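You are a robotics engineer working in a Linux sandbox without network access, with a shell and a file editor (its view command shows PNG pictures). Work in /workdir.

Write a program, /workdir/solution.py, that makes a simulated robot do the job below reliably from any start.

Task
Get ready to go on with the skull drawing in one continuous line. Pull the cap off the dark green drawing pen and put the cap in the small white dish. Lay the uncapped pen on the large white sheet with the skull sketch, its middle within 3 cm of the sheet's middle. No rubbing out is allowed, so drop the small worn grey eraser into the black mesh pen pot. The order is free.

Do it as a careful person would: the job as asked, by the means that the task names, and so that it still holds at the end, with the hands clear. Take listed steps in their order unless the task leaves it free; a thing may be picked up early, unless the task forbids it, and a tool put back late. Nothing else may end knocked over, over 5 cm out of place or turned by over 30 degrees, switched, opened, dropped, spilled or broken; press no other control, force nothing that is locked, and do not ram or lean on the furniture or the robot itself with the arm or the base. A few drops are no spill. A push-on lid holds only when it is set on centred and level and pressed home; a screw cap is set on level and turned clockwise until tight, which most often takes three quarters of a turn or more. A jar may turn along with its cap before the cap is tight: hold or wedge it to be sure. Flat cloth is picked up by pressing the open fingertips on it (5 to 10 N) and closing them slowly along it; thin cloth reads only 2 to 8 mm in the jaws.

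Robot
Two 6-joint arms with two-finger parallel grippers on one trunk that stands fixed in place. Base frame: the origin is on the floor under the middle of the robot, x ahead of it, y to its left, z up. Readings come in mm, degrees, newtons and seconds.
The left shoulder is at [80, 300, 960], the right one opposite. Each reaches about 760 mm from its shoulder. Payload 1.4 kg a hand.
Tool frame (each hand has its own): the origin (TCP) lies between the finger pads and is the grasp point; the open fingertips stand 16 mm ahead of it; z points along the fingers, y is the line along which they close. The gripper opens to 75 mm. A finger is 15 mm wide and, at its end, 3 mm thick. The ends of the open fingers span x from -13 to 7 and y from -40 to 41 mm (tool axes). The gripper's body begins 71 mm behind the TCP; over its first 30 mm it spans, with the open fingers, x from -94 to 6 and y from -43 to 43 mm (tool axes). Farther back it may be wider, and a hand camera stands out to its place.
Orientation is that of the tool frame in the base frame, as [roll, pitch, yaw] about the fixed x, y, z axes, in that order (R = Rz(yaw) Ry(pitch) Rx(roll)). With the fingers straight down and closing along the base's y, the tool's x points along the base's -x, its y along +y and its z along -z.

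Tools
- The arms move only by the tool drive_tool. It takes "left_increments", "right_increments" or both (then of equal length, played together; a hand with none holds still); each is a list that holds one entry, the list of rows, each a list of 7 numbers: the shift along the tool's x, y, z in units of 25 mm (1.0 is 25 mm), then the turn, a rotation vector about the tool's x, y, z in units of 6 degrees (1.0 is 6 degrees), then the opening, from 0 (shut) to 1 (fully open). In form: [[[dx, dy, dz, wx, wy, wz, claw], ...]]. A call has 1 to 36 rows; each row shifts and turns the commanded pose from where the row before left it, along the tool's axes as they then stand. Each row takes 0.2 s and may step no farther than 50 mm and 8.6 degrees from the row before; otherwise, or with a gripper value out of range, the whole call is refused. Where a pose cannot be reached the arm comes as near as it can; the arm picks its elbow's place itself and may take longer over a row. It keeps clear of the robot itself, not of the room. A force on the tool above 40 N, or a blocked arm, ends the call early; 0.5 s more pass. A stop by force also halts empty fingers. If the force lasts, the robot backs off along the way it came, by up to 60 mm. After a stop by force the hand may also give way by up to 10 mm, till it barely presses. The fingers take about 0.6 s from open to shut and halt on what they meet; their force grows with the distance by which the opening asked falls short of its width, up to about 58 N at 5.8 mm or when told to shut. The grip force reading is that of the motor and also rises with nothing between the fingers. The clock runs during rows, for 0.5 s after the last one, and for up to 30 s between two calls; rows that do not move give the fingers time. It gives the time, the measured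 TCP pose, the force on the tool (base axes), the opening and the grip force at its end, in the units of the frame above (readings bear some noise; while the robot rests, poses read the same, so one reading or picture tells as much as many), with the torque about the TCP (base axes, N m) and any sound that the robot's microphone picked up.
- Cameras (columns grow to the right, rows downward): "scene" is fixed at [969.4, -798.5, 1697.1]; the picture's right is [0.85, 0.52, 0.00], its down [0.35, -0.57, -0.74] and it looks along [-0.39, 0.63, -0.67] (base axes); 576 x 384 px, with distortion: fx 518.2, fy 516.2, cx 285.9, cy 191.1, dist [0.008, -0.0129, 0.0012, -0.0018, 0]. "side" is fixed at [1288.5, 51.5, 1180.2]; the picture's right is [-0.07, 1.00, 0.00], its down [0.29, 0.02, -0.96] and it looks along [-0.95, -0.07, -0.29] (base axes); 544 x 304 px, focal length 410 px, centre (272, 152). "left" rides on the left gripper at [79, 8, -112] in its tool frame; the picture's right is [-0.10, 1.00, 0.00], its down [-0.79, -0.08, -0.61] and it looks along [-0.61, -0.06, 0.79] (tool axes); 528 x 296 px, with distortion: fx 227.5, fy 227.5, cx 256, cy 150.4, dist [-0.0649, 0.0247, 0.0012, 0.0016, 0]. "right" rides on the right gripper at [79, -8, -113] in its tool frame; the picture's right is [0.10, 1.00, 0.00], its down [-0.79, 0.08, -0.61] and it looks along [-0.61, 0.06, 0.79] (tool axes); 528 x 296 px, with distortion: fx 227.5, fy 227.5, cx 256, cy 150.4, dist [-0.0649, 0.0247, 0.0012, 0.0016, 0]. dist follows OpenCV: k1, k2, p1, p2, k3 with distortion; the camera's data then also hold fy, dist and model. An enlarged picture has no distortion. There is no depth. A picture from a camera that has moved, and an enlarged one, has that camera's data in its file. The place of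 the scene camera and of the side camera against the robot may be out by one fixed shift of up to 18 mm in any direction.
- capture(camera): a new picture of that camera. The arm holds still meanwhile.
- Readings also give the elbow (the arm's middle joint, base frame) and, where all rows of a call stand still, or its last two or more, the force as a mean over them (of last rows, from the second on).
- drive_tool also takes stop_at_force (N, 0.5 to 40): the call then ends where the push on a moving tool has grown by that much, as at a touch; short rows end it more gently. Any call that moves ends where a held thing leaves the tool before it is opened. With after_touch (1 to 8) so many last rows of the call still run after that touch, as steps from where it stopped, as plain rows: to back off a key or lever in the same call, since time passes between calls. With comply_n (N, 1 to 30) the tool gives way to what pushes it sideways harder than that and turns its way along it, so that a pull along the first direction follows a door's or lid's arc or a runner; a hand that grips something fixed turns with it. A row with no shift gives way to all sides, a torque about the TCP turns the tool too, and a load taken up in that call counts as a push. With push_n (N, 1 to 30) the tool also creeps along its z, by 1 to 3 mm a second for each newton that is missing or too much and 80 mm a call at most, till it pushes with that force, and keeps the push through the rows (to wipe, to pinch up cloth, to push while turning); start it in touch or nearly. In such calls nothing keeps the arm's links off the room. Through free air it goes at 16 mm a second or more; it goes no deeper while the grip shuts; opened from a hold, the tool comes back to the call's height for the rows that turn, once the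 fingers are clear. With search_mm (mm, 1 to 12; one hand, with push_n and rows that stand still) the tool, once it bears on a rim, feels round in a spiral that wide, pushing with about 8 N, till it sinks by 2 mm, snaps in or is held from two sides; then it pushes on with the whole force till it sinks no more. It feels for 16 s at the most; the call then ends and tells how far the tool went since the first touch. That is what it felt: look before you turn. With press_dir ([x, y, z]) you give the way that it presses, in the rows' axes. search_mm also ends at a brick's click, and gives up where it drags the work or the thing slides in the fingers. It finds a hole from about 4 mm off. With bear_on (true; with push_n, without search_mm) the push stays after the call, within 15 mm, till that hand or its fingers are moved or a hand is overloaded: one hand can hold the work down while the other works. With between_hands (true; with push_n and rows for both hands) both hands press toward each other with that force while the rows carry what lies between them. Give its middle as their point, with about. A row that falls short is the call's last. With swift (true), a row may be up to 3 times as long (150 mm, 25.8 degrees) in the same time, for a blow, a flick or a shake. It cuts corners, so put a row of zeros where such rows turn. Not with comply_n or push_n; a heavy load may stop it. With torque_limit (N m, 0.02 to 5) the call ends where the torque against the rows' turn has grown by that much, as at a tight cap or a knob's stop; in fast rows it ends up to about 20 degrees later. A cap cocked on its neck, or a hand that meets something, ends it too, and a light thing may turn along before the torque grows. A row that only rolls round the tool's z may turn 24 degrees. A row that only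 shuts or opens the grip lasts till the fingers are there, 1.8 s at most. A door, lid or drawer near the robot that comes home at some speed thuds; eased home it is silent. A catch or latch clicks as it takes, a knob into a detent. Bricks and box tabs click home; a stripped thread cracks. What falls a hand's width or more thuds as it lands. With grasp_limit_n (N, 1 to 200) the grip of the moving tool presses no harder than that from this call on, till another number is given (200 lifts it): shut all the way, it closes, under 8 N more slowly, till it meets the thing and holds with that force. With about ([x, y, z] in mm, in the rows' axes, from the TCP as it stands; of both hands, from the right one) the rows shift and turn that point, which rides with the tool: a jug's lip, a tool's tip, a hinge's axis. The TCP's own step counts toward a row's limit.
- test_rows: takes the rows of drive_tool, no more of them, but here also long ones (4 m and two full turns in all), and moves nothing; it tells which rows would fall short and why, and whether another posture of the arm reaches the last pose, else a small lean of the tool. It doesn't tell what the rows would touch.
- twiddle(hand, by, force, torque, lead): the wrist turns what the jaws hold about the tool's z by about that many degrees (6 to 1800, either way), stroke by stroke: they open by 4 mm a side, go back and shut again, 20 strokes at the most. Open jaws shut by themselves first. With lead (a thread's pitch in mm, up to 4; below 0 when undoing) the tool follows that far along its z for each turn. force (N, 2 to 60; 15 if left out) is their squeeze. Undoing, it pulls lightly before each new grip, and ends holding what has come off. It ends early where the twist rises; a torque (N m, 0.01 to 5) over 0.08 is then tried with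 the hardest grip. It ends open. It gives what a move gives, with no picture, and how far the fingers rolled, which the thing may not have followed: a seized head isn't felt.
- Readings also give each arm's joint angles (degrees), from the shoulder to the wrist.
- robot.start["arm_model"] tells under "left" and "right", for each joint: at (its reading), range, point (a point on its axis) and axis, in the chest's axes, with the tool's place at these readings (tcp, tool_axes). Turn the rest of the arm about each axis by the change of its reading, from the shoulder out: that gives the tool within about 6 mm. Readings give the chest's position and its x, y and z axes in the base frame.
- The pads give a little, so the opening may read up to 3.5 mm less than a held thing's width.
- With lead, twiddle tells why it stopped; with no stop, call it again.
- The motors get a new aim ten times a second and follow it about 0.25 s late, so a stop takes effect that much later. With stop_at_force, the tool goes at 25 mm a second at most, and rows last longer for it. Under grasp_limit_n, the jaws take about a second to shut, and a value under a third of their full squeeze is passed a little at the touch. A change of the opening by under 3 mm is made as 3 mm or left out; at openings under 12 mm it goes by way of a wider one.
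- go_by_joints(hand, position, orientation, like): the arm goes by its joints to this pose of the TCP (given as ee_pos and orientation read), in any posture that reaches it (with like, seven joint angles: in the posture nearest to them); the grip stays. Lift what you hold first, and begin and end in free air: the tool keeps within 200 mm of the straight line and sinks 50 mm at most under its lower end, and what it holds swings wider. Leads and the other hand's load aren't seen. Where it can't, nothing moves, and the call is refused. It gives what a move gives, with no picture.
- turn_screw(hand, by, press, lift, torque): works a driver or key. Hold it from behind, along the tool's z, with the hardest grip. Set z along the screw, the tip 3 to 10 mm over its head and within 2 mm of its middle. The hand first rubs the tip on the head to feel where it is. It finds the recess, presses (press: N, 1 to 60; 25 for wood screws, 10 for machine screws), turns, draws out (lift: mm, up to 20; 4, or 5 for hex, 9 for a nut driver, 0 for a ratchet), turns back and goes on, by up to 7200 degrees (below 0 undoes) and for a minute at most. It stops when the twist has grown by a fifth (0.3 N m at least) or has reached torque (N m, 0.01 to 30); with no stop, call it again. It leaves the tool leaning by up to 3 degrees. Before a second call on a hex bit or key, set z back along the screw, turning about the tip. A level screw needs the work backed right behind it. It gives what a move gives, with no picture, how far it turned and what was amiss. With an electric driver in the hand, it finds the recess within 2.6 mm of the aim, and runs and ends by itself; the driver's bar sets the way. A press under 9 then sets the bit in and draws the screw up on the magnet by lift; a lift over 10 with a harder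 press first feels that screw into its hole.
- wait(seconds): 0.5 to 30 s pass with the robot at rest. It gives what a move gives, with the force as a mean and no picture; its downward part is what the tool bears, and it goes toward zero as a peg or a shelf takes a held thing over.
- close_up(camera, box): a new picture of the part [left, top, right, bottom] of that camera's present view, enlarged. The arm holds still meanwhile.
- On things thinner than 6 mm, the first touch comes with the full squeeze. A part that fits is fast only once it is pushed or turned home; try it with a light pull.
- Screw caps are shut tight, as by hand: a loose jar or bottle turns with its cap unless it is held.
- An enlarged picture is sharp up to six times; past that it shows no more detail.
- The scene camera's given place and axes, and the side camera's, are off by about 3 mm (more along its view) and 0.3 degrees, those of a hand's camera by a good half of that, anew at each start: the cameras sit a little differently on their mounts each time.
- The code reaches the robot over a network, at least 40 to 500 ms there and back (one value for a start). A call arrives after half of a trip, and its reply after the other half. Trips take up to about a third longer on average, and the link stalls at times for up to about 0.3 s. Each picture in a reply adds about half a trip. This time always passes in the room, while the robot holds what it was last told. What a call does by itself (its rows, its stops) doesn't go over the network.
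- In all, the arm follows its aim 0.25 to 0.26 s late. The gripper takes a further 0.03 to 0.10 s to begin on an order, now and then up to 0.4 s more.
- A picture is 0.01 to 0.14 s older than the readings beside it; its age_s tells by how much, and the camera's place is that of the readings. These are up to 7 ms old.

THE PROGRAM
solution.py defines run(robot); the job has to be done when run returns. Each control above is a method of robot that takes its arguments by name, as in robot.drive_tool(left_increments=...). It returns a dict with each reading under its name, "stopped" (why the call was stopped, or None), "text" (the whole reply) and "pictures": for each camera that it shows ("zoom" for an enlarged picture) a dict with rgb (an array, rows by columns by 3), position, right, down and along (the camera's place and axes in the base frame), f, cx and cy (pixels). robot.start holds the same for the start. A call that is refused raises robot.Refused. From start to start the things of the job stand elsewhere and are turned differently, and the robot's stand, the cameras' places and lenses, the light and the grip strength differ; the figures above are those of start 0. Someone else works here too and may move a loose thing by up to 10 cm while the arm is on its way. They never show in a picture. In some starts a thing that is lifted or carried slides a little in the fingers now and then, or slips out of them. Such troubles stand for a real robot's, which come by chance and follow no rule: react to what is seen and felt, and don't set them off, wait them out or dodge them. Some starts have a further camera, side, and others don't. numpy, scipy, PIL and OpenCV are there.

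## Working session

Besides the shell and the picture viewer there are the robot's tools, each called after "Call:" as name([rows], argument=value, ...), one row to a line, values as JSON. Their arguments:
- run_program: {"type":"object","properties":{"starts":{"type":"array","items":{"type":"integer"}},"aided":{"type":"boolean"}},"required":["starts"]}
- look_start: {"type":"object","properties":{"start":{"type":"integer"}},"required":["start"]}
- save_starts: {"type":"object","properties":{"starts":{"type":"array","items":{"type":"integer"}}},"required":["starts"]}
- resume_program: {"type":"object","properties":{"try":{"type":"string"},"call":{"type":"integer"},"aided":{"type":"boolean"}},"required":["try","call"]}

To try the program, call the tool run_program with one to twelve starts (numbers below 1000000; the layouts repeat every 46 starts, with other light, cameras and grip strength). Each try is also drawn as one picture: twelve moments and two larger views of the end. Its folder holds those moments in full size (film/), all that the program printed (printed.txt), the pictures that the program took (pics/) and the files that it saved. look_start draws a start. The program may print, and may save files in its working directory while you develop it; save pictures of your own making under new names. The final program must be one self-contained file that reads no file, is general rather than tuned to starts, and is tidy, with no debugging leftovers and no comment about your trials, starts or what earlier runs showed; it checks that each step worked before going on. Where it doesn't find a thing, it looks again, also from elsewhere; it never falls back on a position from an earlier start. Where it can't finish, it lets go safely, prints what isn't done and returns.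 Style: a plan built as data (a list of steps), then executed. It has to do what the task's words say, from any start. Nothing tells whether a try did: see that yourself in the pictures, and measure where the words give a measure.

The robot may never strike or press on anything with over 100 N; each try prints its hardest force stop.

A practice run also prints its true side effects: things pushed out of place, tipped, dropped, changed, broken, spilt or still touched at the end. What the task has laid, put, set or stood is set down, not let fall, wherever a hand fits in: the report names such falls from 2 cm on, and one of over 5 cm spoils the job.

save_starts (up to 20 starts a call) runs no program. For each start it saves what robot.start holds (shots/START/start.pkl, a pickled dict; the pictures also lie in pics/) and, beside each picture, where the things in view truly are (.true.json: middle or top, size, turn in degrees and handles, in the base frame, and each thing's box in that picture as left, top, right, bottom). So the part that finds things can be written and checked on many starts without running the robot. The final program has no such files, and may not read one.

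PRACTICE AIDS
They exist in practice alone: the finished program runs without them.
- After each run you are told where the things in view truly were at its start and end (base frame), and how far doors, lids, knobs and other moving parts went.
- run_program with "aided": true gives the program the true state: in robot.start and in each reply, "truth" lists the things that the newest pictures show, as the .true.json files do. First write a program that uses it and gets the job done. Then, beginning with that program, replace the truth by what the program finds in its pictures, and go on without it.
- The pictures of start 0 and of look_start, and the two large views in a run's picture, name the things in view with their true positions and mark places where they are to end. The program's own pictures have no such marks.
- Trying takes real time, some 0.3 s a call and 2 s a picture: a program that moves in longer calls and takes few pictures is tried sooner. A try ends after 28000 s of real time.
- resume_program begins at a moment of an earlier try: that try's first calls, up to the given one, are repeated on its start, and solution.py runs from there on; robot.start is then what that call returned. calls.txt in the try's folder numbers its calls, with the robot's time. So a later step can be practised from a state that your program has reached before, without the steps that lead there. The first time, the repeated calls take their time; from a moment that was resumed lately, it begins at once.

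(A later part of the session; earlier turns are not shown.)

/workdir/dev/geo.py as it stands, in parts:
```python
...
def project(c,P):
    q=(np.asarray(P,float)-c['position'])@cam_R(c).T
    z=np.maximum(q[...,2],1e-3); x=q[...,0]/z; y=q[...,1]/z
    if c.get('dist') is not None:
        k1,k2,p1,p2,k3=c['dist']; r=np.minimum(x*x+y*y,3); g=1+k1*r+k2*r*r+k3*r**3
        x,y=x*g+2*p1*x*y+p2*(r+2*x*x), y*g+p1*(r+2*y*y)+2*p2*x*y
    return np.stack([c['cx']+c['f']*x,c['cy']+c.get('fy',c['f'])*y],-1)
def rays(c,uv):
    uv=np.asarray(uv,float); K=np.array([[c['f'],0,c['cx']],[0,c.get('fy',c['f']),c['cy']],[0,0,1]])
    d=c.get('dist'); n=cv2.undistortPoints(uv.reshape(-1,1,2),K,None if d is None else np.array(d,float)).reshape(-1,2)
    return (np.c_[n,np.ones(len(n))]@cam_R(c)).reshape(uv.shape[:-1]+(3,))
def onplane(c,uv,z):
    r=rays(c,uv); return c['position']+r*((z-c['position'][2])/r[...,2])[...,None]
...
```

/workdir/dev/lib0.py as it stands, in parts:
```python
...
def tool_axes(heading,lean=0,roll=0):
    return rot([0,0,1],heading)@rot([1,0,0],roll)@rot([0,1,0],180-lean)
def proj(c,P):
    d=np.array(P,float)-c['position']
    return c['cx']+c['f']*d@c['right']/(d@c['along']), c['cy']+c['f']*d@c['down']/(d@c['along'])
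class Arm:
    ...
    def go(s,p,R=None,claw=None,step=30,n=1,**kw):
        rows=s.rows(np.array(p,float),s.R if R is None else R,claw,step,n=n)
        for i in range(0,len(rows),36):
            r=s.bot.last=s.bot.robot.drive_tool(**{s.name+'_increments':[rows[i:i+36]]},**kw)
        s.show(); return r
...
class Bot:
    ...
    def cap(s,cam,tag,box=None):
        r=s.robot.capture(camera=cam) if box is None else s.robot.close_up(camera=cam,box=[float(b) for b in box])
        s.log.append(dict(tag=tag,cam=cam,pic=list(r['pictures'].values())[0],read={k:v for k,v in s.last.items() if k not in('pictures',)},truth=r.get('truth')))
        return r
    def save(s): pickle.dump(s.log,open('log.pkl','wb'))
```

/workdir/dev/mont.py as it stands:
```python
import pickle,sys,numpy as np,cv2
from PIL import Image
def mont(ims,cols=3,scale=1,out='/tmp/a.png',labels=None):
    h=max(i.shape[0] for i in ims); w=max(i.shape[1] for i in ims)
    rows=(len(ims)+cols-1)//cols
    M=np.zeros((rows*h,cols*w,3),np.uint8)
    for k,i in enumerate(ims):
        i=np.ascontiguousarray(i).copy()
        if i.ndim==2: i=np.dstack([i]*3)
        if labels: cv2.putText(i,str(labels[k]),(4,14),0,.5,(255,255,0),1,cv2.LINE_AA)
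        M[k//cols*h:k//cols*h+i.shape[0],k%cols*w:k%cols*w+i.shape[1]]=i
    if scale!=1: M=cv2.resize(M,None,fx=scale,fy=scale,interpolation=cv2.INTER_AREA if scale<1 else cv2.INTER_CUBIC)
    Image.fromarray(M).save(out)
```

View /tmp/a.png

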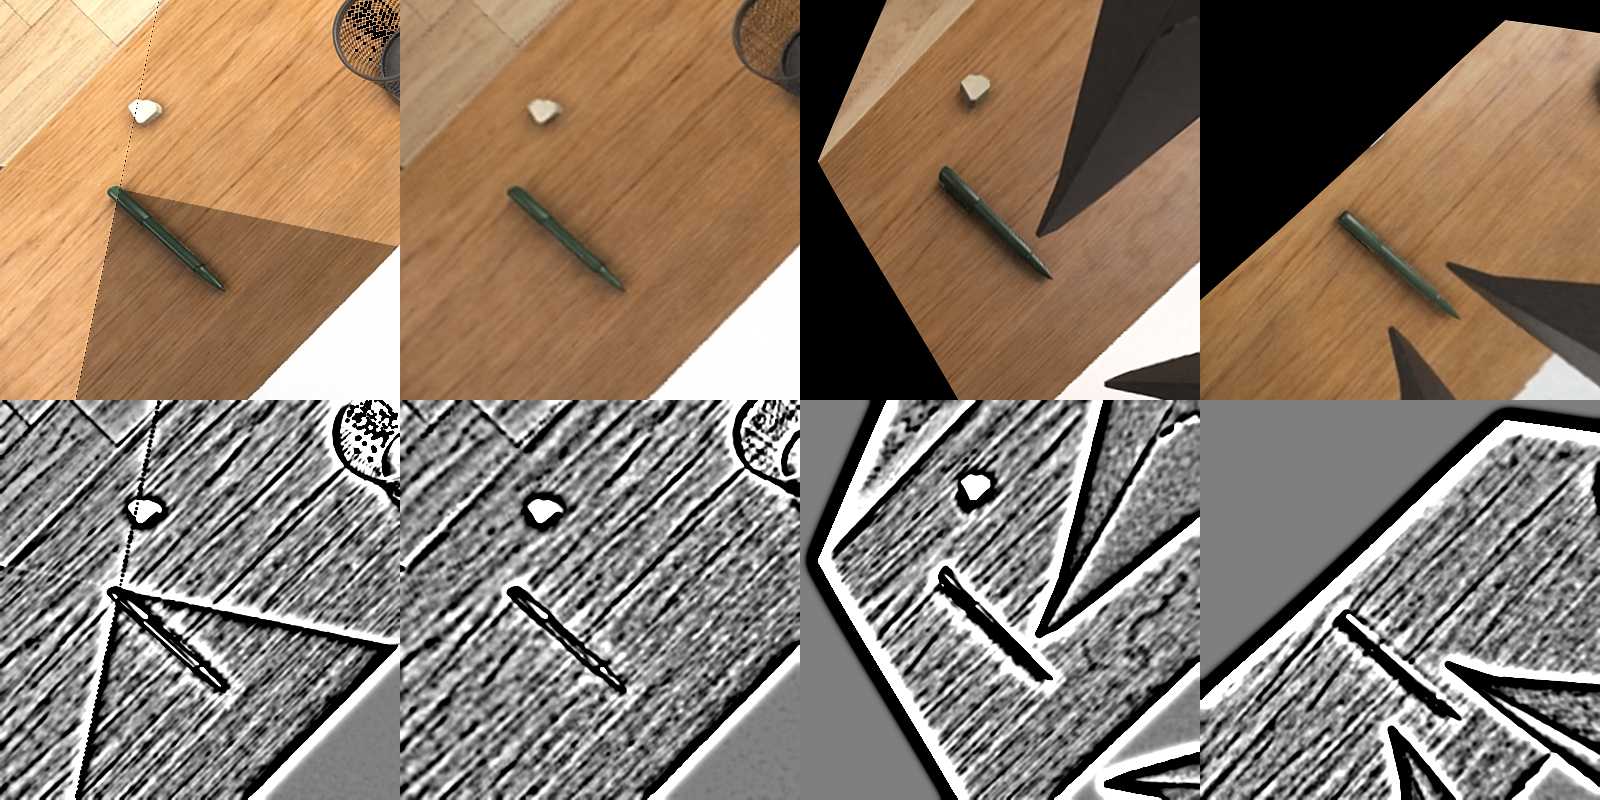

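```bash
cd /workdir; cat > dev/reg.py <<'E'
import numpy as np, cv2
from geo import *
from scipy.optimize import least_squares
def woodmask(rgb):
    f=np.log(cv2.GaussianBlur(rgb.astype(np.float32),(0,0),1.0)+4)
    w=f[...,0]-f[...,2]
    med=np.median(w[w>0.55]) if (w>0.55).any() else 1
    return (w>0.5*med)&(rgb.max(2)>40)
def grain(c,B,res=1.,z=750,s1=1.2,s2=5,maxstep=5):
    X,Y=np.meshgrid(np.arange(B[0],B[1],res),np.arange(B[2],B[3],res))
    P=np.dstack([X,Y,np.full_like(X,z,float)])
    uv=project(c,P).astype(np.float32)-0.5
    d=P-c['position']; depth=d@c['along']; 
    step=depth/c['f']*np.linalg.norm(d,axis=2)/abs(d[...,2])
    g=np.log(c['rgb'].astype(np.float32)[...,1:].sum(2)+c['rgb'][...,0]*.5+10)
    m=cv2.erode(woodmask(c['rgb']).astype(np.uint8),np.ones((5,5)))
    G=cv2.remap(g,uv[...,0],uv[...,1],cv2.INTER_LINEAR)
    M=(cv2.remap(m,uv[...,0],uv[...,1],cv2.INTER_NEAREST)*(depth>20)*(step<maxstep)).astype(np.float32)
    bl=lambda a,s: cv2.GaussianBlur(a*M,(0,0),s/res)/(cv2.GaussianBlur(M,(0,0),s/res)+1e-3)
    D=bl(G,s1)-bl(G,s2)
    D=D/np.sqrt(bl(D*D,10)+2e-5)
    return (np.clip(D,-2,2)*M).astype(np.float32),M
def moved(c,x,pivot):
    R=Rot.from_rotvec(np.radians(x[3:])).as_matrix(); o=dict(c)
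    o['position']=pivot+R@(c['position']-pivot)+x[:3]
    for k in('right','down','along'): o[k]=R@c[k]
    return o
def matches(c,ref,RB,half,search,z=750):
    D,M=grain(c,RB,z=z); out=[]
    for y in range(half+search,D.shape[0]-half-search,half):
        for x in range(half+search,D.shape[1]-half-search,half):
            if M[y-half:y+half,x-half:x+half].mean()<.8: continue
            s=cv2.matchTemplate(ref[y-half-search:y+half+search,x-half-search:x+half+search],D[y-half:y+half,x-half:x+half],cv2.TM_CCORR)/(4*half*half)
            _,v,_,(i,j)=cv2.minMaxLoc(s)
            if 0<i<2*search and 0<j<2*search:
                di=.5*(s[j,i-1]-s[j,i+1])/(s[j,i-1]-2*v+s[j,i+1]); dj=.5*(s[j-1,i]-s[j+1,i])/(s[j-1,i]-2*v+s[j+1,i])
                out.append([x+RB[0],y+RB[2],x+i+di-search+RB[0],y+j+dj-search+RB[2],v])
    return np.array(out).reshape(-1,5)
def register(c,pivot,ref,RB,x0=None,z=750,verbose=False):
    x=np.zeros(6) if x0 is None else x0.copy(); rng=np.random.default_rng(0)
    for half,search,tol in((20,45,4),(20,15,3),(14,6,2)):
        cc=moved(c,x,pivot); m=matches(cc,ref,RB,half,search,z)
        if len(m)<6: return None,0,0
        r=rays(c,project(cc,np.c_[m[:,:2],np.full(len(m),z)]))
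        def res(x):
            R=Rot.from_rotvec(np.radians(x[3:])).as_matrix(); p=pivot+R@(c['position']-pivot)+x[:3]; d=r@R.T
            return p[:2]+d[:,:2]*((z-p[2])/d[:,2:])-m[:,2:4]
        W=1/np.array([15,15,15,5,5,5.])
        r0=res(x); J=np.stack([(res(x+1e-3*e)-r0)/1e-3 for e in np.eye(6)],-1)
        best=(0,None)
        for t in range(600):
            k=rng.choice(len(m),3,replace=False); A=J[k].reshape(-1,6)
            dx=np.linalg.solve(A.T@A+np.diag(W*W)*2,-A.T@r0[k].ravel()-2*W*W*x)
            inl=np.linalg.norm(r0+J@dx,axis=1)<tol
            sc=m[inl,4].sum()-0.1*np.sum(((x+dx)*W)**2)
            if sc>best[0]: best=(sc,inl,x+dx)
        if best[1] is None: return None,0,0
        inl=best[1]
        x=least_squares(lambda x: np.r_[res(x)[inl].ravel(),x*W],best[2],loss='soft_l1').x
        if verbose: print('   ',len(m),inl.sum(),x.round(1),np.median(m[inl,4]).round(2))
    return x,inl.sum(),len(m)
E
cat > dev/t2.py <<'E'
import sys,time; sys.path.insert(0,'dev')
from mont import *; from reg import *
np.set_printoptions(suppress=True,linewidth=150)
for run in ('003_start1','003_start2'):
    L=pickle.load(open(f'runs/{run}/log.pkl','rb'))
    RB=(100,850,-450,500)
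    ref=0;n=0
    for i in (1,2,3,4):
        D,M=grain(L[i]['pic'],RB); ref=ref+D; n=n+M
    ref=(ref/np.maximum(n,1)).astype(np.float32)
    ref0=grain(L[0]['pic'],RB)[0]
    for i in range(6,19):
        h=L[i]['cam']; piv=np.array(L[i]['read'][h+'_ee_pos'])
        t=time.time(); x,a,b=register(L[i]['pic'],piv,ref,RB); t=time.time()-t
        x0,a0,b0=register(L[i]['pic'],piv,ref0,RB)
        print(i,h[0],piv.round(),None if x is None else x.round(1),a,b,'|',None if x0 is None else x0.round(1),a0,b0,round(t,1))
E
python3 dev/t2.py
```

```text
6 l [399. 252. 902.] [-29.6  25.9   5.6   1.9   1.5  -1.2] 240 320 | [-28.6  25.9   6.2   1.9   1.8  -1.1] 238 321 0.8
7 l [450. 152. 902.] [-24.   26.    5.6   2.6   1.3  -1. ] 313 443 | [-23.5  25.8   5.6   2.7   1.3  -1. ] 308 456 0.8
8 l [351.  98. 896.] [-22.7  26.5   7.    2.5   0.3  -1.5] 297 396 | [-23.8  26.2   7.2   2.5  -0.2  -1.4] 285 416 0.9
9 l [560. 238. 897.] [-25.4  23.6  -1.6   2.2   2.1  -0.5] 54 67 | [-25.3  23.1  -1.4   2.3   2.2  -0.4] 61 72 0.7
10 l [302. 201. 846.] [-28.6  28.8   3.8   2.6   0.9  -1.1] 385 478 | [-28.7  28.7   3.7   2.6   0.8  -1. ] 374 483 0.9
11 l [429.  31. 902.] [-15.   22.5   5.1   3.4   0.2  -1. ] 489 653 | [-14.7  22.6   4.8   3.3   0.3  -1. ] 503 667 1.1
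12 l [429.  28. 803.] [-16.8  21.8  -1.8   2.6   0.   -1.6] 278 364 | [-16.5  21.2  -2.1   2.6   0.1  -1.7] 275 364 0.8
13 r [ 449. -202.  904.] [-22.6  10.4   4.   -1.   -2.   -0.5] 384 499 | [-22.2  10.3   3.8  -1.   -2.   -0.5] 385 502 1.0
14 r [400. -49. 899.] [-24.9  17.8   2.5  -0.8  -2.2  -0.4] 494 602 | [-24.7  17.7   3.1  -0.9  -2.2  -0.4] 478 595 1.0
15 r [ 596. -172.  921.] [-14.4   7.9   7.1   0.3  -0.7   0.5] 73 114 | [-13.6   7.2   6.7   0.5  -0.6   0.6] 71 106 0.7
16 r [299. 151. 906.] [-32.3  23.1   3.8  -0.4  -1.7  -0.9] 286 325 | [-33.2  24.2   3.1  -0.4  -1.9  -1.2] 209 276 0.8
17 r [366. -25. 905.] [-26.5  18.8   2.8  -0.7  -2.3  -0.4] 606 749 | [-26.4  18.9   2.6  -0.7  -2.3  -0.4] 583 719 1.1
18 r [367. -26. 803.] [-28.4  15.4   5.8  -0.2  -1.7  -0.7] 213 284 | [-28.5  14.8   6.2  -0.3  -1.7  -0.7] 224 298 0.8
6 l [400. 251. 903.] [-19.4   5.3   5.4   1.8   1.4  -1.2] 386 474 | [-19.2   5.3   5.3   1.8   1.4  -1.2] 425 490 0.9
7 l [451. 151. 903.] [-17.4   5.9   4.8   2.1   1.   -1.1] 351 441 | [-17.4   5.9   4.8   2.1   0.9  -1.1] 361 430 0.9
8 l [352. 100. 896.] [-14.5   7.    7.6   1.8   0.7  -1.6] 309 444 | [-15.9   5.9   7.    2.1   0.2  -1.6] 310 432 0.9
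9 l [560. 240. 900.] [-18.7   3.5  -0.2   2.1   2.1  -0.5] 57 63 | [-17.3   3.   -1.3   2.    2.2  -0.6] 60 67 0.6
10 l [300. 201. 847.] [-19.6   8.5   3.9   2.2   0.8  -1.1] 409 474 | [-19.6   8.6   3.9   2.2   0.7  -1.1] 411 469 1.0
11 l [466.  65. 902.] [-10.2   5.6   4.2   2.4   0.6  -1.1] 652 755 | [-10.    5.6   4.2   2.5   0.7  -1.1] 654 786 1.1
12 l [466.  66. 812.] [-11.2   3.8  -1.    2.1   0.5  -1.7] 403 452 | [-11.    3.7  -1.    2.2   0.5  -1.7] 406 460 0.9
13 r [ 451. -202.  901.] [-18.5 -12.1   6.9  -1.9   2.4   0.8] 446 533 | [-18.5 -11.9   6.8  -1.9   2.4   0.8] 443 526 1.0
14 r [401. -51. 902.] [-15.7 -14.4   5.7  -3.    1.5   0.8] 617 739 | [-15.5 -14.1   5.8  -3.1   1.6   0.8] 653 772 1.1
15 r [ 596. -168.  923.] [-18.4 -10.   -2.9  -2.3   2.9   0.2] 270 316 | [-18.1 -10.   -2.6  -2.3   3.    0.3] 261 308 0.8
16 r [301. 151. 904.] [-12.4 -15.   -7.2  -4.3   0.1   0.1] 337 396 | [-12.  -15.4  -7.   -4.3   0.1   0.2] 339 396 0.8
17 r [409.  26. 899.] [-19.6 -13.7   1.5  -3.4   1.3   0.8] 591 717 | [-19.4 -13.5   1.5  -3.5   1.4   0.9] 630 742 1.0
18 r [400.  15. 796.] [-16.  -13.9  -9.4  -3.8   1.4   0.1] 195 256 | [-15.4 -12.2 -10.5  -2.2   1.7   2. ] 27 99 0.7
```

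```bash
cd /workdir; cat > dev/kin.py <<'E'
import numpy as np
from scipy.spatial.transform import Rotation as Rot
USED=[0,1,3,4,5,6]
class Kin:
    def __init__(s,m,chest):
        s.at=np.array(m['at'])[USED]; s.pt=np.array(m['point'])[USED]+chest; a=np.array(m['axis'])[USED]; s.ax=a/np.linalg.norm(a,axis=1)[:,None]
        s.p0=np.array(m['tcp'])+chest; s.R0=Rot.from_matrix(np.array(m['tool_axes']).T).as_matrix()
    def fk(s,q):
        R=np.eye(3); t=np.zeros(3)
        for a,p,d in zip(s.ax,s.pt,q-s.at):
            r=Rot.from_rotvec(a*np.radians(d)).as_matrix(); t=t+R@(p-r@p); R=R@r
        return R@s.p0+t,R@s.R0
E
cat > dev/t3.py <<'E'
import sys,time; sys.path.insert(0,'dev')
from mont import *; from reg import *; from kin import *
np.set_printoptions(suppress=True,linewidth=150)
for run,s in (('003_start1',1),('003_start2',2)):
    L=pickle.load(open(f'runs/{run}/log.pkl','rb')); S=pickle.load(open(f'shots/{s}/start.pkl','rb'))
    K={h:Kin(S['arm_model'][h],np.array(S['chest position'])) for h in('left','right')}
    RB=(100,850,-450,500); ref=0;n=0
    for i in (1,2,3,4):
        D,M=grain(L[i]['pic'],RB); ref=ref+D; n=n+M
    ref=(ref/np.maximum(n,1)).astype(np.float32); obs=[]
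    for i in range(6,19):
        h=L[i]['cam']; r=L[i]['read']; piv=np.array(r[h+'_ee_pos']); q=np.array(r[h+'_joint angles'])[USED]
        x,a,b=register(L[i]['pic'],piv,ref,RB); p,R=K[h].fk(q); Rr=Rot.from_euler('xyz',r[h+'_orientation'],degrees=True).as_matrix()
        c=L[i]['pic']
        if i in(6,12,16,18): print('fk err',(p-piv).round(1),np.degrees(Rot.from_matrix(R@Rr.T).as_rotvec()).round(2),'cam in tool',(Rr.T@(c['position']-piv)).round(1))
        obs.append((h,q,c['position']-piv,moved(c,x,piv)['position']-piv,x[3:],piv))
    def res(v,show=False):
        out=[]
        for h,q,off,cam,w,piv in obs:
            d=v[4:10] if h=='left' else v[10:16]
            p,R=K[h].fk(q); p2,R2=K[h].fk(q+d); dR=R2@R.T
            c=piv+p2-p+dR@off; P0=np.array([450,0,750.]); c=P0+(1+v[3]/100)*(c-P0)+v[:3]
            e=np.r_[c-piv-cam,np.degrees(Rot.from_matrix(dR).as_rotvec())-w]
            if show: print(h[0],e.round(1))
            out.append(e/[1,1,1,.3,.3,.3])
        return np.r_[np.concatenate(out),v/([15,15,3,1.5]+[2]*12)]
    v=least_squares(res,np.zeros(16)).x; print(v.round(1)); res(v,True)
    print('pen scene', end=' ')
    c=L[5]['pic']; f=np.log(c['rgb'].astype(float)+4); m=(f[...,0]-f[...,2]<.25); m=cv2.morphologyEx(m.astype(np.uint8),cv2.MORPH_OPEN,np.ones((2,2)))>0
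    P=onplane(c,np.argwhere(m)[:,::-1]+.5,756)[:,:2]; u=np.linalg.svd(P-P.mean(0),full_matrices=False)[2][0]; t=(P-P.mean(0))@u; print(np.ptp(t), P.mean(0)+u*t.min(),P.mean(0)+u*t.max())
E
python3 dev/t3.py
python3 - <<'E'
import sys; sys.path.insert(0,'/workdir/dev')
from mont import *; from geo import *
S=pickle.load(open('/workdir/shots/9/start.pkl','rb')); c=S['pictures']['scene']
for z in (900,910,919): print(z,onplane(c,np.array([[1079-864,105],[1576-864,189],[1128-864,62],[1577-864,131]])/1.5,z).round())
print(project(c,[[130,-400,z] for z in (919,900,880,860)])*1.5+[864,0])
ims=[]
for i in range(20):
    S=pickle.load(open(f'/workdir/shots/{i}/start.pkl','rb')); ims.append(S['pictures']['left' if i%2 else 'right']['rgb'])
mont(ims,4,.7)
E
```

```text
fk err [ 0.  -0.1 -0.2] [ 0.08  0.03 -0.1 ] cam in tool [  80.     7.4 -112.6]
fk err [ 0.5 -0.1  0.6] [ 0.04 -0.12  0.02] cam in tool [  78.6    6.8 -113. ]
fk err [-0.2 -0.4 -0.4] [-0.08  0.03 -0.02] cam in tool [  79.1   -7.2 -111.9]
fk err [-0.3  0.3 -0.1] [0.04 0.04 0.03] cam in tool [  79.6   -7.7 -111.7]
[-22.5  10.2   0.2   3.7  -0.2   1.4  -1.    1.4   2.1  -1.3   1.3   0.9  -0.5  -1.6   1.8   1.3]
l [1.4 1.9 1.  0.4 0.  0. ]
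l [-1.2  0.8 -1.  -0.1 -0.4 -0.1]
l [-1.  -2.9  0.7 -0.1  0.2 -0.2]
l [ 0.4  3.6  0.3  0.5 -0.7  0.6]
l [-0.7 -1.6  2.5  0.  -0.  -0.1]
l [-2.5 -1.4  0.2 -0.6 -0.3 -0.1]
l [-2.4  1.4 -3.1 -0.6 -0.   0.2]
r [ 5.  -1.4  1.2 -0.4  0.4  0.5]
r [ 2.  -2.5  1.6  0.1  0.2  0.3]
r [-3.2  8.1 -2.3 -0.7 -0.6 -1.3]
r [-0.4 -2.1  0.2  1.2  0.5  0.2]
r [ 2.1 -2.9  1.6  0.2  0.2  0.4]
r [ 0.8 -1.  -3.   0.7  0.5 -0.2]
pen scene 152.02194637981506 [319.70050981 -28.41257298] [434.02635532  71.78859083]
fk err [-0.1  0.1  0.3] [-0.07  0.04  0.1 ] cam in tool [  80.2    7.7 -112.6]
fk err [-0.5  0.1 -0.1] [0.05 0.04 0.03] cam in tool [  78.4    6.7 -112.3]
fk err [-0.3 -0.   0.2] [0.04 0.04 0.04] cam in tool [  79.    -7.6 -112.2]
fk err [0.2 0.3 0.4] [ 0.07 -0.07  0.02] cam in tool [  79.7   -7.7 -111.9]
[-6.7 -3.8 -1.   1.7  0.3 -0.7  1.2  1.3  1.6 -0.9  0.4  0.5 -0.4  3.3  1.5 -0.6]
l [ 0.1  0.2 -1.2  0.   0.2 -0. ]
l [ 1.7  0.1  0.4  0.   0.1 -0.1]
l [-0.  -1.1 -0.1  0.4  0.   0. ]
l [ 1.   0.8 -1.  -0.1 -0.5  0.1]
l [ 0.3  0.2 -0.6 -0.   0.3 -0.2]
l [-1.6 -0.7  0.3 -0.1 -0.1 -0.1]
l [-1.4  1.1  1.9 -0.3  0.2  0.2]
r [ 0.1 -0.1 -1.3 -0.4  0.5  0.2]
r [-1.2  0.1 -0.5 -0.2  0.3  0.3]
r [ 0.7 -0.6 -1.6 -0.1 -0.1 -0.1]
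r [-2.   0.5  1.6  0.6  0.1 -0. ]
r [ 2.7 -1.   1.5 -0.   0.1  0.1]
r [-0.3  0.5  0.6  0.4 -0.  -0.2]
pen scene 153.04384802029554 [365.14970474 -10.77755944] [478.74545382  91.78181462]
900 [[ 173. -407.  900.]
 [ 136.  433.  900.]
 [  -3. -410.  900.]
 [ -35.  428.  900.]]
910 [[ 187. -395.  910.]
 [ 151.  431.  910.]
 [  15. -398.  910.]
 [ -17.  426.  910.]]
919 [[ 200. -384.  919.]
 [ 165.  429.  919.]
 [  31. -387.  919.]
 [  -0.  424.  919.]]
[[1093.38410536   84.79383011]
 [1095.70295729   94.48808722]
 [1098.08633686  104.45381564]
 [1100.4127084   114.18310976]]
```

View /tmp/a.png

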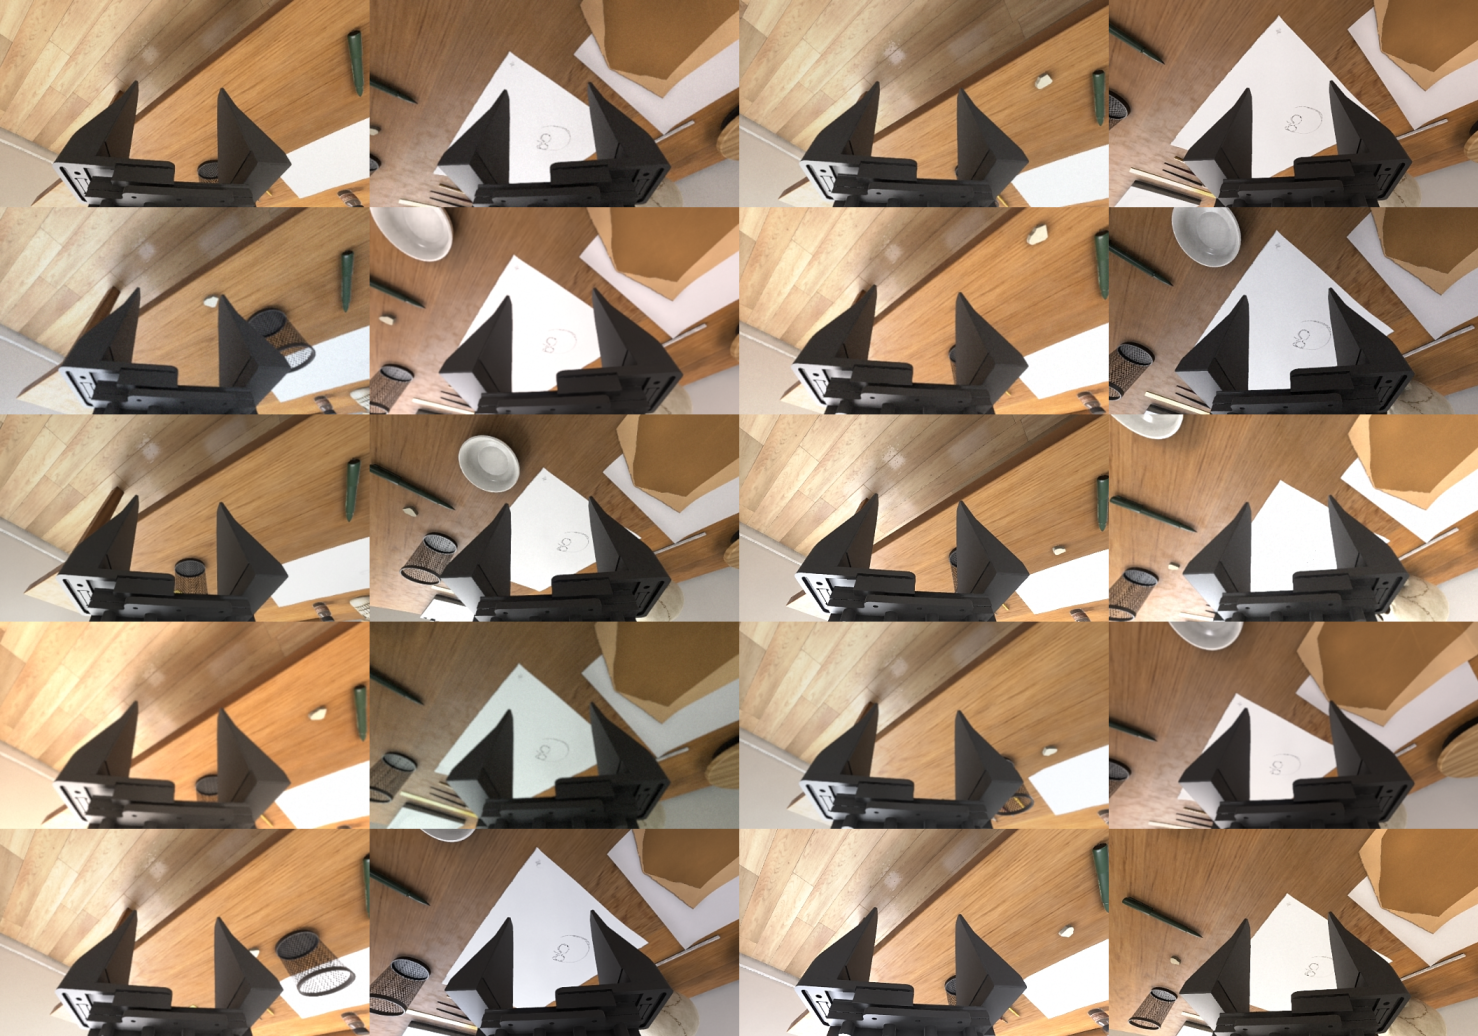

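```bash
cd /workdir; cat > dev/t4.py <<'E'
import sys,json; sys.path.insert(0,'dev')
from mont import *; from geo import *
np.set_printoptions(suppress=True,linewidth=170,precision=2)
def feats(rgb):
    f=np.log(cv2.GaussianBlur(rgb.astype(np.float32),(0,0),.7)+4); return np.dstack([f[...,0]-f[...,2],f[...,0]-f[...,1],f[...,1]])
for cam in ('scene','left','right'):
  acc={}
  for i in range(20):
    S=pickle.load(open(f'shots/{i}/start.pkl','rb')); c=S['pictures'][cam]; F=feats(c['rgb'])
    T={t['name']:t for t in json.load(open(f'shots/{i}/pics/000_{cam}.true.json'))['things']}
    m=(F[...,0]>.6)&(F[...,1]>.2); wood=np.median(F[m],0); acc.setdefault('wood',[]).append(wood)
    for n,key,q in (('drawing pen',1,12),('worn eraser',0,30),('mixing dish',0,40),('drawing sheet',2,-30),('pen pot',2,15)):
        if n not in T: continue
        l,t,r,b=T[n]['box']; X=F[max(t,0):b+1,max(l,0):r+1].reshape(-1,3)
        if len(X)<30: continue
        if n in('worn eraser','mixing dish'): X=X[X[:,2]>wood[2]-.2]
        if len(X)<10: continue
        k=X[:,key]*np.sign(q); sel=X[k<=np.percentile(k,abs(q))]
        acc.setdefault(n,[]).append(np.median(sel,0)-wood)
  print(cam)
  for n,v in acc.items():
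    v=np.array(v); print('  %-14s'%n,len(v),'min',v.min(0),'p15',np.percentile(v,15,axis=0),'med',np.median(v,0),'p85',np.percentile(v,85,axis=0),'max',v.max(0))
# crossbar corners from two scene views
def tri(obs):
    A=0;b=0
    for s,uv in obs:
        c=pickle.load(open(f'shots/{s}/start.pkl','rb'))['pictures']['scene']; d=rays(c,np.array([uv])/1.5)[0]; d/=np.linalg.norm(d); M=np.eye(3)-np.outer(d,d); A=A+M; b=b+M@c['position']
    return np.linalg.solve(A,b).round()
print('left front top',tri([(0,(410,108)),(1,(1416-864,85)),(10,(783,826-576)),(9,(1571-864,210))]))
print('left front bottom',tri([(0,(410,135)),(1,(1414-864,121)),(10,(766,862-576)),(9,(1561-864,242))]))
print('right front top',tri([(0,(75,370)),(8,(466,92)),(10,(323,703-576)),(9,(1078-864,112))]))
print('right front bottom',tri([(0,(88,400)),(8,(466,120)),(10,(325,727-576)),(9,(1081-864,140))]))
E
python3 dev/t4.py
```

```text
scene
  wood           20 min [0.67 0.27 4.34] p15 [0.71 0.31 4.46] med [0.77 0.33 4.58] p85 [0.84 0.36 4.68] max [0.87 0.4  4.84]
  drawing pen    20 min [-0.76 -0.49 -0.53] p15 [-0.73 -0.47 -0.46] med [-0.69 -0.45 -0.41] p85 [-0.66 -0.43 -0.24] max [-0.61 -0.39 -0.1 ]
  worn eraser    20 min [-0.61 -0.28  0.57] p15 [-0.59 -0.27  0.59] med [-0.57 -0.27  0.63] p85 [-0.55 -0.26  0.7 ] max [-0.55 -0.26  0.74]
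  mixing dish    20 min [-0.75 -0.31  0.52] p15 [-0.73 -0.31  0.61] med [-0.71 -0.3   0.7 ] p85 [-0.69 -0.3   0.77] max [-0.68 -0.29  0.83]
  drawing sheet  20 min [-0.81 -0.34  0.72] p15 [-0.78 -0.33  0.86] med [-0.75 -0.32  0.91] p85 [-0.72 -0.3   0.96] max [-0.71 -0.3   0.98]
  pen pot        20 min [-0.72 -0.28 -0.98] p15 [-0.7  -0.27 -0.89] med [-0.68 -0.26 -0.83] p85 [-0.65 -0.25 -0.76] max [-0.51 -0.18 -0.67]Traceback (most recent call last):
  File "/workdir/dev/t4.py", line 14, in <module>
    l,t,r,b=T[n]['box']; X=F[max(t,0):b+1,max(l,0):r+1].reshape(-1,3)
            ~~~~^^^^^^^
KeyError: 'box'
```

```bash
cd /workdir; sed -i "s/if n not in T: continue/if n not in T or 'box' not in T[n]: continue/; s/for cam in ('scene','left','right')/for cam in ('left','right')/" dev/t4.py; python3 dev/t4.py
cat dev/lib0.py > solution.py; cat >> solution.py <<'E'
def run(robot):
    b=Bot(robot); T={t['name']:t for t in robot.start['truth']}
    L,R=b.L,b.Rt
    for n,w in(('worn eraser',48),('pen pot',60),('mixing dish',48)):
        x,y=proj(robot.start['pictures']['scene'],T[n]['centre']); b.cap('scene',n,[x-w,y-w*2/3,x+w,y+w*2/3])
    e=np.array(T['worn eraser']['centre'])
    R.go([e[0],e[1],900],tool_axes(30,10)); R.go([e[0],e[1],810],tool_axes(30,-10)); b.cap('right','e'); b.cap('right','e',[176,30,336,120])
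    R.go([e[0],e[1],900],tool_axes(30,10))
    # hand-to-hand clearance in free air
    u=np.array([-np.cos(np.radians(80)),-np.sin(np.radians(80)),0]); c=np.array([400,0,880.])
    R.go(c+70*u,tool_axes(80,42),claw=.17); L.go(c-70*u,tool_axes(-100,36),claw=.16)
    for d in (55,45,40,35,30):
        R.go(c+d*u); L.go(c-d*u); 
        if d in(45,30):
            x,y=proj(robot.start['pictures']['side'],c+[0,0,60]); b.cap('side','gap',[x-108,y-60,x+108,y+60])
    b.save()
E
```

```text
left
  wood           20 min [0.69 0.28 4.29] p15 [0.72 0.3  4.42] med [0.75 0.33 4.55] p85 [0.77 0.35 4.69] max [0.79 0.36 4.91]
  drawing pen    20 min [-0.74 -0.45 -0.85] p15 [-0.7  -0.44 -0.76] med [-0.65 -0.42 -0.69] p85 [-0.64 -0.4  -0.59] max [-0.59 -0.38 -0.5 ]
  worn eraser    12 min [-0.61 -0.29  0.19] p15 [-0.58 -0.28  0.6 ] med [-0.56 -0.26  0.65] p85 [-0.54 -0.26  0.72] max [-0.53 -0.25  0.83]
  drawing sheet  20 min [-0.78 -0.35  0.65] p15 [-0.76 -0.33  0.86] med [-0.74 -0.32  0.94] p85 [-0.71 -0.31  1.  ] max [-0.69 -0.3   1.04]
  pen pot        20 min [-0.59 -0.23 -1.5 ] p15 [-0.55 -0.2  -0.98] med [-0.46 -0.17 -0.78] p85 [-0.3  -0.09 -0.56] max [-0.16 -0.04 -0.46]
  mixing dish    11 min [-0.75 -0.31  0.48] p15 [-0.72 -0.31  0.49] med [-0.68 -0.3   0.66] p85 [-0.66 -0.29  0.74] max [-0.63 -0.28  0.75]
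right
  wood           20 min [0.62 0.23 4.26] p15 [0.64 0.26 4.83] med [0.71 0.29 4.9 ] p85 [0.76 0.31 5.  ] max [0.83 0.35 5.06]
  drawing pen    15 min [-0.85 -0.61 -0.52] p15 [-0.77 -0.54 -0.46] med [-0.74 -0.52 -0.41] p85 [-0.72 -0.49 -0.36] max [-0.68 -0.48  0.32]
  drawing sheet  20 min [-0.83 -0.37  0.49] p15 [-0.75 -0.31  0.54] med [-0.73 -0.3   0.61] p85 [-0.69 -0.29  0.66] max [-0.65 -0.27  1.3 ]
  pen pot        18 min [-0.65 -0.27 -1.4 ] p15 [-0.62 -0.24 -1.15] med [-0.57 -0.21 -0.93] p85 [-0.41 -0.14 -0.82] max [-0.36 -0.1  -0.69]
  worn eraser    18 min [-0.7  -0.35  0.23] p15 [-0.66 -0.3   0.51] med [-0.62 -0.28  0.54] p85 [-0.59 -0.27  0.62] max [-0.57 -0.24  1.24]
left front top [161. 431. 877.]
left front bottom [159. 435. 809.]
right front top [ 153. -434.  861.]
right front bottom [ 154. -436.  799.]
```

Call:
run_program(starts=[2], aided=true)

```text
start 2: the program ran to its end; ended at 25 s after 22 calls; force stops 0; side effects: none; picture: runs/004_start2/film.png
truly, at the start (base frame, mm): drawing pen middle [447.0, 48.0, 756.0], turned 133.0 degrees; mixing dish middle [250.0, 248.0, 765.0], turned -131.0 degrees; drawing sheet middle [674.0, 245.0, 750.0], its own corners [[425.0, 285.0, 750.0], [714.0, -7.0, 758.0], [925.0, 204.0, 754.0], [628.0, 501.0, 754.0]], 100% lying open; worn eraser middle [416.0, -84.0, 754.0], turned -88.0 degrees; pen pot middle [688.0, -128.0, 799.0], turned -85.0 degrees; brown wrapping paper middle [333.0, 550.0, 752.0], its own corners [[169.0, 543.0, 750.0], [365.0, 424.0, 752.0], [510.0, 551.0, 753.0], [252.0, 724.0, 756.0]], 100% lying open; blank sheet middle [477.0, 563.0, 750.0], its own corners [[297.0, 535.0, 750.0], [443.0, 384.0, 753.0], [656.0, 591.0, 757.0], [510.0, 741.0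, 750.0]], 100% lying open; buff packing paper middle [354.0, 578.0, 752.0], its own corners [[152.0, 611.0, 756.0], [377.0, 392.0, 760.0], [545.0, 550.0, 761.0], [321.0, 780.0, 756.0]], 100% lying open; pen cap middle [402.0, 9.0, 756.0], turned 133.0 degrees; white pastel pencil middle [675.0, 582.0, 754.0], turned -52.0 degrees
truly, at the end (base frame, mm): drawing pen middle [447.0, 48.0, 756.0], turned 133.0 degrees; mixing dish middle [250.0, 248.0, 765.0], turned -131.0 degrees; drawing sheet middle [674.0, 245.0, 750.0], its own corners [[425.0, 285.0, 750.0], [714.0, -7.0, 758.0], [925.0, 204.0, 754.0], [628.0, 501.0, 754.0]], 100% lying open; worn eraser middle [467.0, -89.0, 754.0], turned -80.0 degrees; pen pot middle [688.0, -128.0, 799.0], turned -85.0 degrees; pen cap middle [402.0, 9.0, 756.0], turned 133.0 degrees; graphite pencil middle [841.0, 31.0, 754.0], turned 43.0 degrees
r 3.7 cmd [416. -84. 900.] err [-1.5  0.6  4. ] [ 0.5 -0.2 -0.4] F [-7.8, -5.9, -0.7] w 75.0 0.1 q [31.2, 33.4, 0.0, 77.6, 58.6, 90.0, 1.8] 
r 5.1 cmd [416. -84. 810.] err [1.5 2.6 2.6] [ 0.5 -0.5 -0. ] F [-9.5, -6.5, 0.2] w 75.0 0.0 q [31.2, 61.7, 0.0, 51.8, 75.8, 89.6, 1.1] 
r 7.6 cmd [416. -84. 900.] err [-2.6  2.2 -1.6] [-0.1  0.4  0.1] F [8.8, 3.8, 2.4] w 75.0 0.0 q [31.6, 34.3, 0.0, 77.6, 58.5, 90.1, 1.4] 
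r 10.2 cmd [387.8 -68.9 880. ] err [-0.5  0.5 -3.5] [-0.7  0.6 -0.5] F [4.1, 2.0, -0.8] w 12.9 0.0 q [26.4, 16.2, 0.0, 115.2, 21.1, 58.0, -44.9] 
l 14.0 cmd [412.2  68.9 880. ] err [2.1 1.3 0.1] [ 0.1 -0.5  0.6] F [-7.0, 1.8, -1.0] w 12.3 0.0 q [25.0, 28.5, 0.0, 93.4, 46.7, 55.9, -71.1] 
r 15.0 cmd [390.4 -54.2 880. ] err [-0.9 -1.7  2.5] [-0.  -0.1 -0.2] F [-5.7, -2.7, 0.0] w 12.9 0.1 q [27.9, 16.6, 0.0, 113.7, 20.6, 58.2, -43.6] 
l 16.0 cmd [409.6  54.2 880. ] err [-0.2  0.   0.9] [ 0.1 -0.1 -0.1] F [-7.5, 3.1, -0.8] w 12.3 0.1 q [27.2, 29.2, 0.0, 92.2, 46.5, 55.9, -69.3] 
r 17.0 cmd [392.2 -44.3 880. ] err [-1.3 -0.5  1.7] [0.1 0.4 0.1] F [-2.7, -1.8, 0.3] w 12.9 0.1 q [29.1, 18.1, 0.0, 112.0, 20.5, 58.4, -42.4] 
l 18.1 cmd [407.8  44.3 880. ] err [-1.5  1.4  2. ] [-0.1  0.1 -0.3] F [-3.6, 1.2, 0.8] w 12.3 0.0 q [28.4, 29.3, 0.0, 91.9, 46.0, 55.9, -67.9] 
r 19.5 cmd [393.1 -39.4 880. ] err [-2.3 -0.8  1.1] [0.1 0.4 0.2] F [-2.9, -2.6, 0.3] w 12.9 0.2 q [29.7, 18.6, 0.0, 111.4, 20.5, 58.6, -41.9] 
l 20.5 cmd [406.9  39.4 880. ] err [-1.3  1.8  1.8] [-0.2  0.2 -0.2] F [-4.1, 2.9, -0.2] w 12.3 0.0 q [28.9, 29.6, 0.0, 91.5, 45.8, 55.9, -67.2] 
r 21.5 cmd [393.9 -34.5 880. ] err [-1.7 -1.6  0.9] [0.1 0.5 0.3] F [-3.2, -3.1, 0.5] w 12.9 0.1 q [30.2, 19.3, 0.0, 110.6, 20.4, 58.9, -41.4] 
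l 22.5 cmd [406.1  34.5 880. ] err [-1.3  3.6  2.1] [-0.   0.3  0.1] F [-3.5, 3.5, 0.3] w 12.3 0.0 q [29.4, 29.7, 0.0, 91.4, 45.5, 56.2, -66.3] 
r 23.5 cmd [394.8 -29.5 880. ] err [-2.7 -5.5 -1.5] [-0.3  0.9 -0.1] F [-2.9, -3.6, -0.5] w 12.9 0.0 q [30.5, 19.8, 0.0, 110.3, 20.4, 59.3, -40.8] 
l 24.6 cmd [405.2  29.5 880. ] err [0.2 8.1 1.7] [0.3 0.1 0.4] F [-5.9, 6.6, -0.4] w 12.3 0.7 q [29.5, 29.8, 0.0, 91.1, 45.5, 56.7, -66.0]
```

```bash
cd /workdir; python3 -c "
import sys; sys.path.insert(0,'dev')
from mont import *
L=pickle.load(open('runs/004_start2/log.pkl','rb'))
mont([l['pic']['rgb'] for l in L],3)
print([[t['centre'] for t in l['truth'] if 'eraser' in t['name']] for l in L])
"
```

```text
[[[416.0, -84.0, 754.0]], [[416.0, -84.0, 754.0]], [[416.0, -84.0, 754.0]], [[467.0, -89.0, 754.0]], [[467.0, -89.0, 754.0]], [[467.0, -89.0, 754.0]], [[467.0, -89.0, 754.0]]]
```

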